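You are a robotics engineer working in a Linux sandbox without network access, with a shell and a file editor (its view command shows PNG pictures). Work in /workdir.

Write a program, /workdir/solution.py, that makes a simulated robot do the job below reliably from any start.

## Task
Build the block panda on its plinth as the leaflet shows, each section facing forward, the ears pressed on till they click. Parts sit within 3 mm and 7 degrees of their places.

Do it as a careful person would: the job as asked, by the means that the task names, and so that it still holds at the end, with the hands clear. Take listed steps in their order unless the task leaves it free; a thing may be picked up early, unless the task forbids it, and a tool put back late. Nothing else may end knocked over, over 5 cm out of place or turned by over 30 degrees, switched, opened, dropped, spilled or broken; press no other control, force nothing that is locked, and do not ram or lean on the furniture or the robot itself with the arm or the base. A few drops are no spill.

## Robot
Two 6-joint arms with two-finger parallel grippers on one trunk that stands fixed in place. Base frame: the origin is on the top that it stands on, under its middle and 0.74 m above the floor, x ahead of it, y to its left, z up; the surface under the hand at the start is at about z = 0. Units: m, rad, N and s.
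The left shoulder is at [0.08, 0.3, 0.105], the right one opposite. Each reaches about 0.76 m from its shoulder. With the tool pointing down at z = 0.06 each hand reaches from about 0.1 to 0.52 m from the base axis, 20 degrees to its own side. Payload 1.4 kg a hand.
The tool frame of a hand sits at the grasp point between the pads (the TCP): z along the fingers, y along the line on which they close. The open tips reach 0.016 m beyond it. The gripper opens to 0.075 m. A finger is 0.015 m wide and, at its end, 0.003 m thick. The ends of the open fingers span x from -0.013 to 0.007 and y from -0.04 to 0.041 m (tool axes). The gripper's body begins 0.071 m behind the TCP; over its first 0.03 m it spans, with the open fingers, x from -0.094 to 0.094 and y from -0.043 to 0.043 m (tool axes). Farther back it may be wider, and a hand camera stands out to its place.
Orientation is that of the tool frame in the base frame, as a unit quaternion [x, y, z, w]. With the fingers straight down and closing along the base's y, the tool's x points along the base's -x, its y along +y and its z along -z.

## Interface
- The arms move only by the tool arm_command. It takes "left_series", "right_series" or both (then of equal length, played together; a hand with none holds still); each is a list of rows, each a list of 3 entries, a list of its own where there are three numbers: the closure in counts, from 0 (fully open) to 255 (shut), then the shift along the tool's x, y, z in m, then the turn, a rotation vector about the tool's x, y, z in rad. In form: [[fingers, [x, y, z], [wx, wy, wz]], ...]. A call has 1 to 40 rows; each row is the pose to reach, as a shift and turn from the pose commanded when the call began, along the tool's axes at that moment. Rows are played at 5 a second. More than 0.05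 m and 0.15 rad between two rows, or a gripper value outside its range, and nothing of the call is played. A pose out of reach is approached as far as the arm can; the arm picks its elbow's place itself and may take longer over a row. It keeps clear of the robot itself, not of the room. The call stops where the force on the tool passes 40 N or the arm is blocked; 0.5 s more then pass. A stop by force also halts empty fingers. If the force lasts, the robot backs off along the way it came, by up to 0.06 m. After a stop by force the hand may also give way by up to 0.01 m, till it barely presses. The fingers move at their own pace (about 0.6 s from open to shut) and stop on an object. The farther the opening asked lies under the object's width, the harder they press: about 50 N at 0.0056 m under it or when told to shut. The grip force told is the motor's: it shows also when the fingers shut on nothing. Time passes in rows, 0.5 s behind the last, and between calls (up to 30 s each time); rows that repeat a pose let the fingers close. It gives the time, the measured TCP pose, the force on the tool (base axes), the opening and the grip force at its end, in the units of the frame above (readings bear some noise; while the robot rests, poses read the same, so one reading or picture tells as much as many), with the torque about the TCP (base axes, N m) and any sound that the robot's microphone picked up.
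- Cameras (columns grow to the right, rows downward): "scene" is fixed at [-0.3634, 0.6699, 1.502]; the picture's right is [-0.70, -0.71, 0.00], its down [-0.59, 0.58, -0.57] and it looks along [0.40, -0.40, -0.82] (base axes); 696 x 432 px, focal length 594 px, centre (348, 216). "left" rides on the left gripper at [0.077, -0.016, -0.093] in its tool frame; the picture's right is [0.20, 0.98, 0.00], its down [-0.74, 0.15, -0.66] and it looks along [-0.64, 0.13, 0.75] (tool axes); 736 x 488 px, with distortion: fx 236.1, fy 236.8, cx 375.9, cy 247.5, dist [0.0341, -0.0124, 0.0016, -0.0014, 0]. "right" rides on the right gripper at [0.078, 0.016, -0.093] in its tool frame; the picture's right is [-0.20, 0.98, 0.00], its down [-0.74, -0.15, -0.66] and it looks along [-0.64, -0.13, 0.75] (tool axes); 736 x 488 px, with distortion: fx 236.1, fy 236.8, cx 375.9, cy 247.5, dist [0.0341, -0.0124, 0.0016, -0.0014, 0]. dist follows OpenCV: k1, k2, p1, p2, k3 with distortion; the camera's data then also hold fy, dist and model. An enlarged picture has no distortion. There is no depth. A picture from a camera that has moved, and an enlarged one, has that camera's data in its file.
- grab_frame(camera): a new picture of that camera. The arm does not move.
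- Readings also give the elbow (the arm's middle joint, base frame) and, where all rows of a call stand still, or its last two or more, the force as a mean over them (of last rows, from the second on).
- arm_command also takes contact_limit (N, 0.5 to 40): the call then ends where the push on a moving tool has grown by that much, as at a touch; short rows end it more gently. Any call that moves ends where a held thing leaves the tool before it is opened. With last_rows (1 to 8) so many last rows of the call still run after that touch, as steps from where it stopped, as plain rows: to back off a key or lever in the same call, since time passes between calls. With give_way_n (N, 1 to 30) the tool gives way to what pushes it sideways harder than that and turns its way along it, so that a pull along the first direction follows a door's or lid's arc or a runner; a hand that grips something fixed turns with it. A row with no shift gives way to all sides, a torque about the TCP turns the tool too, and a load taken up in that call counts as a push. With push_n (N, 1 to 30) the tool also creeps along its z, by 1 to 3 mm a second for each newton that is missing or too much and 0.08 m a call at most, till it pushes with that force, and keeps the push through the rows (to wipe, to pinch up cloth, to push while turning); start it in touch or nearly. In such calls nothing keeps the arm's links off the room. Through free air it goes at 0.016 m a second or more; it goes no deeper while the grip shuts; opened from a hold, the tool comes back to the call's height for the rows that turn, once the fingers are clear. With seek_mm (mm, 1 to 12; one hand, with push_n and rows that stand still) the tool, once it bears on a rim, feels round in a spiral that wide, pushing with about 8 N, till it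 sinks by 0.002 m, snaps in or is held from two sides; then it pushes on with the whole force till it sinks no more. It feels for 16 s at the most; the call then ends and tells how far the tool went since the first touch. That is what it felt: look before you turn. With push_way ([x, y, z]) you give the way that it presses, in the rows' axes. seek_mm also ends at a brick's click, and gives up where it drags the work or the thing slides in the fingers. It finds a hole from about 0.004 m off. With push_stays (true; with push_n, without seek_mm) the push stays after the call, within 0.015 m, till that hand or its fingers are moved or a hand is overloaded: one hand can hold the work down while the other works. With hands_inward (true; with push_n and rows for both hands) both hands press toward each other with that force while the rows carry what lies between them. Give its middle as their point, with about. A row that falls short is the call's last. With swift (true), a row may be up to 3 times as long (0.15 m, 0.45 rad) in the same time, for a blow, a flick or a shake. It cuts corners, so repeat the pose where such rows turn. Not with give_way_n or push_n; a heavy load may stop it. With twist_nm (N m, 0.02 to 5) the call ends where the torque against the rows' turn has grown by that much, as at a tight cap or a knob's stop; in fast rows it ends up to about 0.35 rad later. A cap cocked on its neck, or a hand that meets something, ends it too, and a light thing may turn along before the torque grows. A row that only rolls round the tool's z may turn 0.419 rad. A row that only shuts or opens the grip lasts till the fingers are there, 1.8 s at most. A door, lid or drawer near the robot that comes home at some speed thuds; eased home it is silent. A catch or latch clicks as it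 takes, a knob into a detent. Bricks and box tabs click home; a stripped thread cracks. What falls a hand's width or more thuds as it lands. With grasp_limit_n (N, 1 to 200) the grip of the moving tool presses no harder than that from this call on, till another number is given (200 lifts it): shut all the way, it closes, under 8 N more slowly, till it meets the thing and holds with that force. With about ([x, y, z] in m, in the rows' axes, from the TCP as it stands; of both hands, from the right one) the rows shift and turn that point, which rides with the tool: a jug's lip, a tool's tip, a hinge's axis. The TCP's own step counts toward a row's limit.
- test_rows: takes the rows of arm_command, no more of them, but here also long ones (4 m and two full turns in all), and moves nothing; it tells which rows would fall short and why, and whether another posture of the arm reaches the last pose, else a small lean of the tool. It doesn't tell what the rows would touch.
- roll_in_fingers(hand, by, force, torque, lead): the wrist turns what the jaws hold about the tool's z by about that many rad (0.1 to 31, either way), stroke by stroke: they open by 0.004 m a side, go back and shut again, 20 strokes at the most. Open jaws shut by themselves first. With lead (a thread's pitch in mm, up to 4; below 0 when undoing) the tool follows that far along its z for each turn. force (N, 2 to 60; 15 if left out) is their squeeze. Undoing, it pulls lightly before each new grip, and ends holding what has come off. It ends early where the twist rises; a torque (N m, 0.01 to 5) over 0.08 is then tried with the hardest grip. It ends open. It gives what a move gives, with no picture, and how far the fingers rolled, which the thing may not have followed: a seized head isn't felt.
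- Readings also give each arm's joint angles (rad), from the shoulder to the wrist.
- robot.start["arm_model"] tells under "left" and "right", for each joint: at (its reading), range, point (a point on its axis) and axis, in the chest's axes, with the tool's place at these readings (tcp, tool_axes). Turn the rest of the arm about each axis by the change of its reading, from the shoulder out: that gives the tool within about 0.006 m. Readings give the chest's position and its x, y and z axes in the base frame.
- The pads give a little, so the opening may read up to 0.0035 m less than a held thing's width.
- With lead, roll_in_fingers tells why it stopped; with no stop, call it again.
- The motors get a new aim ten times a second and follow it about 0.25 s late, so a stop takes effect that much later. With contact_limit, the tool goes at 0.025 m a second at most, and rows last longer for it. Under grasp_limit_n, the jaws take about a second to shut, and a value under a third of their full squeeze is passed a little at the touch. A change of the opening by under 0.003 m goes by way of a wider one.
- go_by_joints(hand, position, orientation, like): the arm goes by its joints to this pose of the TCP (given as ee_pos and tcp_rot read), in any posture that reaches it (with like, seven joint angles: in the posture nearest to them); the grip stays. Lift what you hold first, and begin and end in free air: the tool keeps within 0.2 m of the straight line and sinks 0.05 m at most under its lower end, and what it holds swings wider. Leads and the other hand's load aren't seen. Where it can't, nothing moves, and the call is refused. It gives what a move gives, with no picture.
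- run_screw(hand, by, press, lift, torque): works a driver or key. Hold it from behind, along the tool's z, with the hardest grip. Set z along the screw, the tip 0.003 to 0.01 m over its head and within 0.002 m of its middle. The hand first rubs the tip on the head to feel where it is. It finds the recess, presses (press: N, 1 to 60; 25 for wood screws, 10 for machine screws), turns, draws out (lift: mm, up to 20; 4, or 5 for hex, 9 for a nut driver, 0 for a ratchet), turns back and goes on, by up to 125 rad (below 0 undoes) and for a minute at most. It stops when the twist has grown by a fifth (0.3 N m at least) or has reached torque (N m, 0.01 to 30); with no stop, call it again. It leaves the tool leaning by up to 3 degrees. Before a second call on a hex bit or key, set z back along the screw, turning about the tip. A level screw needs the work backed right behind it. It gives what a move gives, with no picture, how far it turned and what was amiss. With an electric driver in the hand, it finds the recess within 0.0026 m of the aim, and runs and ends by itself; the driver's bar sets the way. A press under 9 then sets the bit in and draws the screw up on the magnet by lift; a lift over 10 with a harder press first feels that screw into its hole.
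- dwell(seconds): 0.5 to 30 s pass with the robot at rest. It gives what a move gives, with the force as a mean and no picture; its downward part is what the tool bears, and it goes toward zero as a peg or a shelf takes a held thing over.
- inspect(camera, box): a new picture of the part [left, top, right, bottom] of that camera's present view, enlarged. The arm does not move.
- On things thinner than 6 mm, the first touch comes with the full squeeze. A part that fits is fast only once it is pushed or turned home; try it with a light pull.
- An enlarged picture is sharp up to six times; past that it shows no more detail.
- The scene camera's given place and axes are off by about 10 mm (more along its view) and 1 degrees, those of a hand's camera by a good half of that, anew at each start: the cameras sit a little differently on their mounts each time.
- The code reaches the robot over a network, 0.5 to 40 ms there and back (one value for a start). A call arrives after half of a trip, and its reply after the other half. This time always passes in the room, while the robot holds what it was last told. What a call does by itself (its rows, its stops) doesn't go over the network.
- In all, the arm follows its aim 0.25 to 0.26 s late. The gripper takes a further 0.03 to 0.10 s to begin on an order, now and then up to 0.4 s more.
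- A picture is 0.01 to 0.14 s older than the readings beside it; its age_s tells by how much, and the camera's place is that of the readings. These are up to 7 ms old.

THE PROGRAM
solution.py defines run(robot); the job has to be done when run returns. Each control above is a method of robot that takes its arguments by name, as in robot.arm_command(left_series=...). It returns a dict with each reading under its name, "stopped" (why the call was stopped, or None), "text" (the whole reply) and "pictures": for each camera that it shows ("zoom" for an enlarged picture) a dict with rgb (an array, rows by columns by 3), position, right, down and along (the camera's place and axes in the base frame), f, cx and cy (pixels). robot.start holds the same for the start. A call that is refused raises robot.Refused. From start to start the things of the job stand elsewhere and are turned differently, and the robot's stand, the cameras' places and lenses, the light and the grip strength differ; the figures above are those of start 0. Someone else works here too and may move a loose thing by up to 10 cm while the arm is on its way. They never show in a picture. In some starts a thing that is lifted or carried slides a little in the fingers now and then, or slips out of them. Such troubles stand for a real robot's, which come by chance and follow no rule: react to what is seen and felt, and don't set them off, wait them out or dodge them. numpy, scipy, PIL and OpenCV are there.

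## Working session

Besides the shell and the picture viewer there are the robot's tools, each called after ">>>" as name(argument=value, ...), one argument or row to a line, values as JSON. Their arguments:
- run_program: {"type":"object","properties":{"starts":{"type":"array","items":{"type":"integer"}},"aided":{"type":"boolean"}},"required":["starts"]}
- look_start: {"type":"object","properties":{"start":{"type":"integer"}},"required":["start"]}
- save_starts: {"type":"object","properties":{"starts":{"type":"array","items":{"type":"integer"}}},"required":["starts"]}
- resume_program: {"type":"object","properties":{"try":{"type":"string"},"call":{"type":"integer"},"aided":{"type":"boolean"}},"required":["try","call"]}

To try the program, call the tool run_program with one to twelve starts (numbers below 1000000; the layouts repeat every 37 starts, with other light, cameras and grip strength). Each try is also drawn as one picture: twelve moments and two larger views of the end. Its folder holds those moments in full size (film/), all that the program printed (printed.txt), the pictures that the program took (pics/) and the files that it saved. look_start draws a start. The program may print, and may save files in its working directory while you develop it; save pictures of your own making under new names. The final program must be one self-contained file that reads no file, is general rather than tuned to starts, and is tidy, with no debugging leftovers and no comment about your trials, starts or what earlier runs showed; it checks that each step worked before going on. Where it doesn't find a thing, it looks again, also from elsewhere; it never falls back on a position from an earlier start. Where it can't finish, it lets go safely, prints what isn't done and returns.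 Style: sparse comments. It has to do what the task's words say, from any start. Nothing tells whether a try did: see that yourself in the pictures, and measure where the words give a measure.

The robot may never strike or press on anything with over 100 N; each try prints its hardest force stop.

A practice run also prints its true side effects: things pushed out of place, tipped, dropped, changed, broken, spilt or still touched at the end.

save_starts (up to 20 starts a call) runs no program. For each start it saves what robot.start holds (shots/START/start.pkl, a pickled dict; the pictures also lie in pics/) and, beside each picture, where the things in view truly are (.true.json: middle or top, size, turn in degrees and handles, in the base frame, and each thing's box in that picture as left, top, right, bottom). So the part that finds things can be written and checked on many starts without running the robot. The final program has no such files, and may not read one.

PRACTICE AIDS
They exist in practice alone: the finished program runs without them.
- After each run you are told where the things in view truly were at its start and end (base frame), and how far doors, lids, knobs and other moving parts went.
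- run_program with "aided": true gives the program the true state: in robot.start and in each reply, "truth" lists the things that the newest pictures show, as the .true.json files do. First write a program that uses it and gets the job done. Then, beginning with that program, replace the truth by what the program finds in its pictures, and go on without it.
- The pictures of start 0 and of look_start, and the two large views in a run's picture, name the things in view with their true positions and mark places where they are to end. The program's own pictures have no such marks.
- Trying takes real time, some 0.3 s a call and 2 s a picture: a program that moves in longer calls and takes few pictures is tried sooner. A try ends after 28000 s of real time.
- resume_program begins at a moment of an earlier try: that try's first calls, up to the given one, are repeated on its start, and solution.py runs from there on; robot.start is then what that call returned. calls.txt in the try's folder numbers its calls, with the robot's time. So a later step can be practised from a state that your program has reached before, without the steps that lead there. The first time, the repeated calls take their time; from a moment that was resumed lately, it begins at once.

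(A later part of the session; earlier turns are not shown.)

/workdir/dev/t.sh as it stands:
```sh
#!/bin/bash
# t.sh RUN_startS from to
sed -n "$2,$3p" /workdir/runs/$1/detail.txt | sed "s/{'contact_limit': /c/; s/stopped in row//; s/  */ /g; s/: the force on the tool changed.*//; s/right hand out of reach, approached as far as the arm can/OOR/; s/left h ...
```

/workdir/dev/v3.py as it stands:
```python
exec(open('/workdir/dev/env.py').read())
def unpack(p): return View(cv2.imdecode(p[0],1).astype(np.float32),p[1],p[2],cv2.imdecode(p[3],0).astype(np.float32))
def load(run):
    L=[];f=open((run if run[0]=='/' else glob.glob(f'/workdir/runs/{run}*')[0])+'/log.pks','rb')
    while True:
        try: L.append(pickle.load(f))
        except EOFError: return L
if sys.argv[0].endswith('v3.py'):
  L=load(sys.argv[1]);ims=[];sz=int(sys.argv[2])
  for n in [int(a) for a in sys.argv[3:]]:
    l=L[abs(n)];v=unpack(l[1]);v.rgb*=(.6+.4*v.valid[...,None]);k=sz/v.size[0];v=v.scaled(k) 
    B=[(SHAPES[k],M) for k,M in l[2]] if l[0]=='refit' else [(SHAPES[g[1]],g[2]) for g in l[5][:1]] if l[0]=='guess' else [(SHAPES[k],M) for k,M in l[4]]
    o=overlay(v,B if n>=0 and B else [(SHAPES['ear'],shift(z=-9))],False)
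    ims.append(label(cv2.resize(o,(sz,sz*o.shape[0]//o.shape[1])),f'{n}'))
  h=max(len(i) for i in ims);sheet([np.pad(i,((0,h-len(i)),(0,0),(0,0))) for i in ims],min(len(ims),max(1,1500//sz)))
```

```bash
cd /workdir; dev/t.sh 021_start15 200 237; python - <<'E'
import pickle
d=pickle.load(open('/workdir/shots/15/start.pkl','rb'))
for j in d['arm_model']['right']['joints'] if isinstance(d['arm_model']['right'],dict) and 'joints' in d['arm_model']['right'] else d['arm_model']['right'].items(): print(j)
print(d.keys())
E
head -c 1500 runs/021_start15/calls.txt
```

```text
 play r 2 c20} err [ 0.4 0.1 0.2 -0.2 -0.3 -0. ] F [1. 1. 1.] gap 31.3 
 refit 95 0.6s plinth [0.98 0.99 0.36] [-1. 1.1 0.9 0.1 0. 0.1]
 refit 96 0.7s arm [0.57 0.98 0.41] [ 0.3 -0. -0.7 -0.6 -2.1 -0. ]
 see 2.9s arm [-3. 0.6 11.9 0.3 4.1 -0.3] own [-0.1 -0.1 -0. -0. ]
 play r 3 c20} err [ 1.1 0.8 -1. 0. -0.5 -0.1] F [-4. -3. -2.] gap 31.3 
 play r 2 c20} err [ 2.2 -0.2 -0.4 0.1 -0.3 0. ] F [-3. -2. -2.] gap 31.3 
 refit 97 0.5s plinth [0.97 0.99 0.35] [-0.3 -0.3 -0. 0. 0. -0. ]
 refit 98 0.7s arm [0.67 0.99 0.37] [-0.3 0.2 -1.5 -0.4 -1.2 -0. ]
 refit 99 5.2s arm [0.7 0.97 0.33] [ 2.4 -0.5 0. -1.4 -4.8 -0.1]
 see 8.9s arm [-2.3 -1.1 10.8 -0. 2.4 -0.1] own [ 0.4 -0.3 0. 0. ]
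 play r 2 c20} err [ 0.9 -0.3 -0.1 0.3 -0. -0.2] F [1. 1. 0.] gap 31.3 
 refit 100 0.6s plinth [0.96 0.99 0.33] [-0.9 0.7 0.1 -0. 0.1 0.1]
 refit 101 0.7s arm [0.7 0.99 0.35] [ 0.2 0.1 -1.3 -0.5 -1.7 -0. ]
 refit 102 5.4s arm [0.72 0.99 0.35] [ 2.1 -0.3 -2.3 -1.4 -4.4 -0.1]
 see 8.7s arm [-2.9 0.1 11.4 -0.2 2.7 -0.3] own [ 0.4 -0.3 -0. 0. ]
 play r 2 c20} err [ 1.2 0.4 -0.7 -0.2 -0.4 0.2] F [-1. -0. -0.] gap 31.3 
 play r 2 c20} err [ 0.4 0.2 -0.2 -0.2 -0.2 0. ] F [ 1. -0. 1.] gap 31.3 
 refit 103 0.6s plinth [0.95 0.99 0.34] [-1.6 1.1 0.6 -0.1 0.2 0.2]
 refit 104 0.7s arm [0.74 0.99 0.36] [ 0.3 -0. -1. -0.5 -1.6 -0. ]
 see 2.9s arm [-3.5 0.4 11. 0.1 2.9 -0.2] own [ 0.4 -0.3 -0. -0. ]
 play r 6 c12} err [ 1.6 -1. 3.7 0.2 -0.5 -0.3] F [-4. -4. 3.] gap 31.3 
 refit 105 0.6s plinth [0.95 0.99 0.33] [-0.8 0.3 -1.2 -0.1 0.2 0. ]
 refit 106 0.6s arm [0.67 0.99 0.4 ] [ 1. -0.2 -0.7 -0.5 -1.5 -0.1]
 refit 107 6.9s arm [0.66 0.99 0.4 ] [ 0.2 -0. 0.2 0.2 1. -0.1]
 see 9.7s arm [-4.6 0.1 0.7 -0.3 3. -0.4] own [ 0.5 -0.3 -0. -0. ]
 play r 3 err [ 8. 7.7 -4.8 2. -1.5 0.1] F [-1. -2. -2.] gap 31.3 
 play r 3 c20} err [ 0.8 1.6 -2.8 0.7 -0.8 0.2] F [6. 4. 0.] gap 31.3 
 play r 3 c20} err [ 6.2 2.8 -2.1 0.1 -2.5 -0.3] F [-7. -3. -4.] gap 31.3 {'OOR': 'row 2 (row 2: joint 4 at its end (1 is at the shoulder); short by 0.004 m and 0.035 rad
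 play r 3 c20} err [ 2.5 -5.2 -3.1 -1.3 -1.8 -0.6] F [-8. -6. -4.] gap 31.3 {'OOR': 'row 2 (row 2: joint 4 at its end (1 is at the shoulder); short by 0.003 m and 0.035 r
 refit 108 0.6s plinth [0.94 0.99 0.33] [-0.5 -0.2 1.1 0.1 0.1 0. ]
 refit 109 0.6s arm [0.74 0.99 0.38] [ 0.1 0. -0.5 -0.4 -1.4 -0.1]
 see 2.6s arm [-5.2 4.4 8.4 -0.2 5.5 -0.6] own [ 0.4 -0.2 -0.2 -0.2]
 play r 3 c20} err [ 3.9 -4.6 -5.5 -3.8 -0.3 -0.8] F [9. 2. 0.] gap 31.3 {'OOR': 'row 1 (row 1: joint 4 at its end (1 is at the shoulder); short by 0.003 m and 0.035 rad)
 play r 3 c20} err [ 3.8 -4.4 -5.9 -3.8 -0.2 -0.6] F [-1. -4. -3.] gap 31.3 {'OOR': 'row 1 (row 1: joint 4 at its end (1 is at the shoulder); short by 0.004 m and 0.035 r
 refit 110 0.6s plinth [0.95 0.99 0.37] [-0.3 0.6 0.1 0.1 -0.1 0. ]
 refit 111 0.5s arm [0.72 0.99 0.45] [ 0.2 0.1 -0.3 -0.3 -0.8 -0. ]
 see 2.6s arm [-5.5 6.8 6.4 0.2 6.4 -0.6] own [ 0.4 -0.2 -0.2 -0.1]
 play r 3 c20} err [ 6.6 -3.2 -6.1 -5.3 1.7 -1.1] F [-7. -7. -5.] gap 31.3 {'OOR': 'row 1 (row 1: joint 4 at its end (1 is at the shoulder); short by 0.004 m and 0.035 ra
('at', [0.00349, 0.43511, 0.0, 1.27165, 1.42838, 1.56905, 0.00611])
('range', [[-2.58309, 3.01942], [-1.53589, 2.05949], [0.0, 0.0], [0.03491, 3.05433], [-1.53589, 1.53589], [0.03491, 3.10669], [-2.05949, 2.05949]])
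('point', [[0.06, -0.3, -0.0409], [0.08, -0.2999, 0.0], [0.08, -0.2999, 0.0], [0.1913, -0.2995, 0.2394], [0.4421, -0.2986, 0.2657], [0.4821, -0.2985, 0.192], [0.4428, -0.2986, 0.1564]])
('axis', [[0.0, 0.0, 1.0], [-0.0035, 1.0, 0.0], [0.0, 0.0, 0.0], [-0.0035, 1.0, 0.0], [-0.0035, 1.0, 0.0], [-1.0, -0.0035, -0.0066], [0.0066, 0.0017, -1.0]])
('slides', [False, False, False, False, False, False, False])
('tcp', [0.3997, -0.2983, 0.0251])
('tool_axes', [[-1.0, 0.0027, -0.0066], [0.0026, 1.0, 0.0017], [0.0066, 0.0017, -1.0]])
dict_keys(['stopped', 'text', 'time', 'left_ee_pos', 'left_tcp_rot', 'left_ft_force', 'left_ft_torque', 'left_finger_gap', 'left_finger_force', 'left_joint angles', 'left_elbow', 'right_ee_pos', 'right_tcp_rot', 'right_ft_force', 'right_ft_torque', 'right_finger_gap', 'right_finger_force', 'right_joint angles', 'right_elbow', 'chest position', 'chest axes', 'pictures', 'arm_model'])
1 0.1 s grab_frame
2 3.1 s arm_command
3 5.5 s arm_command
4 5.5 s inspect
5 5.5 s grab_frame
6 5.7 s inspect
7 8.6 s arm_command
8 8.6 s inspect
9 8.7 s grab_frame
10 8.8 s inspect
11 11.4 s arm_command
12 11.4 s inspect
13 11.6 s grab_frame
14 11.8 s inspect
15 12.5 s grab_frame
16 16.5 s arm_command
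17 20.4 s arm_command
18 20.4 s inspect
19 20.5 s grab_frame
20 20.6 s inspect
21 23.5 s arm_command
22 23.5 s inspect
23 23.6 s grab_frame
24 23.7 s inspect
25 26.2 s arm_command
26 26.2 s inspect
27 26.4 s grab_frame
28 26.6 s inspect
29 31.4 s arm_command
30 31.5 s grab_frame
31 31.7 s inspect
32 33.1 s inspect
33 34.9 s inspect
34 38.1 s arm_command
35 38.1 s grab_frame
36 38.4 s inspect
37 39.6 s inspect
38 41.8 s inspect
39 43.8 s inspect
40 48.2 s arm_command
41 48.2 s grab_frame
42 48.6 s inspect
43 55.0 s arm_command
44 59.0 s arm_command
45 59.0 s grab_frame
46 59.3 s inspect
47 61.2 s inspect
48 63.0 s inspect
49 66.1 s inspect
50 70.3 s arm_command
51 70.3 s grab_frame
52 70.8 s inspect
53 72.5 s inspect
54 75.4 s inspect
55 80.6 s arm_command
56 80.6 s grab_frame
57 81.3 s inspect
58 87.3 s arm_command
59 87.3 s inspect
60 90.4 s grab_frame
61 94.2 s arm_command
62 94.2 s inspect
63 96.2 s grab_frame
64 99.3 s arm_command
65 99.3 s inspect
66 101.7 s grab_frame
67 105.8 s arm_command
68 105.8 s inspect
69 108.2 s grab_frame
70 116.6 s arm_command
71 116.6 s grab_frame
72 116.9 s inspect
73 118.2 s arm_command
74 120.1 s arm_command
75 121.4 s arm_command
76 122.7 s
```

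```bash
cd /workdir; dev/t.sh 021_start15 183 200; python dev/v3.py 021_start15 736 94 98 104 111 117 123
```

```text
 play r 2 c20} err [-0.2 -0.2 -0.6 -0. -0.2 -0.3] F [5. 3. 1.] gap 31.3 
 refit 88 0.5s plinth [1. 0.99 0.38] [-1.5 2.2 0.4 0.1 -0. 0.3]
 refit 89 0.6s arm [0.45 0.99 0.43] [ 0.2 -0. 0.2 -0.8 -2.5 -0. ]
 see 3.6s arm [-2.7 1.9 13. 0.2 4.2 -0.6] own [-0.2 -0.1 -0. -0.1]
 play r 3 c20} err [ 1.8 -0.2 1.7 0.1 -0.6 -0.2] F [-4. -1. -2.] gap 31.3 
 play r 2 c20} err [-0.4 -0.3 -0.6 -0.2 0.4 -0. ] F [2. 2. 0.] gap 31.3 
 refit 90 0.5s plinth [0.99 0.99 0.36] [ 0.8 -1.9 -1. -0.1 0.1 -0.3]
 refit 91 0.6s arm [0.51 0.99 0.43] [ 1.2 -0.3 -0. -0.7 -2.2 -0. ]
 refit 92 6.5s arm [0.52 1. 0.45] [ 1.7 -0.5 -0.4 0.1 -0. -0. ]
 see 9.2s arm [-0.4 -0.9 13.4 0.1 1.1 0.2] own [-0.2 -0.1 -0. -0.1]
 play r 7 c12} err [-0.3 1.5 12.1 0.1 -0.5 0.3] F [4. 2. 5.] gap 31.3 STOP 6 (right hand)
 play r 6 c19} err [-0.4 0.4 11.3 0.6 -0.7 0.1] F [-0. -1. 2.] gap 31.3 STOP 6 (right hand)
 refit 93 0.5s plinth [0.99 0.99 0.36] [-0.6 0.5 -0.6 0. 0.1 0.1]
 refit 94 0.6s arm [0.44 0.98 0.4 ] [ 0.9 -0.2 -0. -0.6 -1.8 -0. ]
 see 2.7s arm [-2.1 -0.7 9.1 -0.6 3.7 -0.1] own [-0.2 -0.1 -0. -0. ]
 play r 2 err [ 0.3 0.2 -1.8 -0.1 0.1 -0. ] F [5. 3. 1.] gap 31.3 
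 play r 3 c20} err [ 1.5 -0.9 0.7 -0.2 -0.4 0. ] F [-4. -2. -2.] gap 31.3 
 play r 2 c20} err [ 0.4 0.1 0.2 -0.2 -0.3 -0. ] F [1. 1. 1.] gap 31.3 
```

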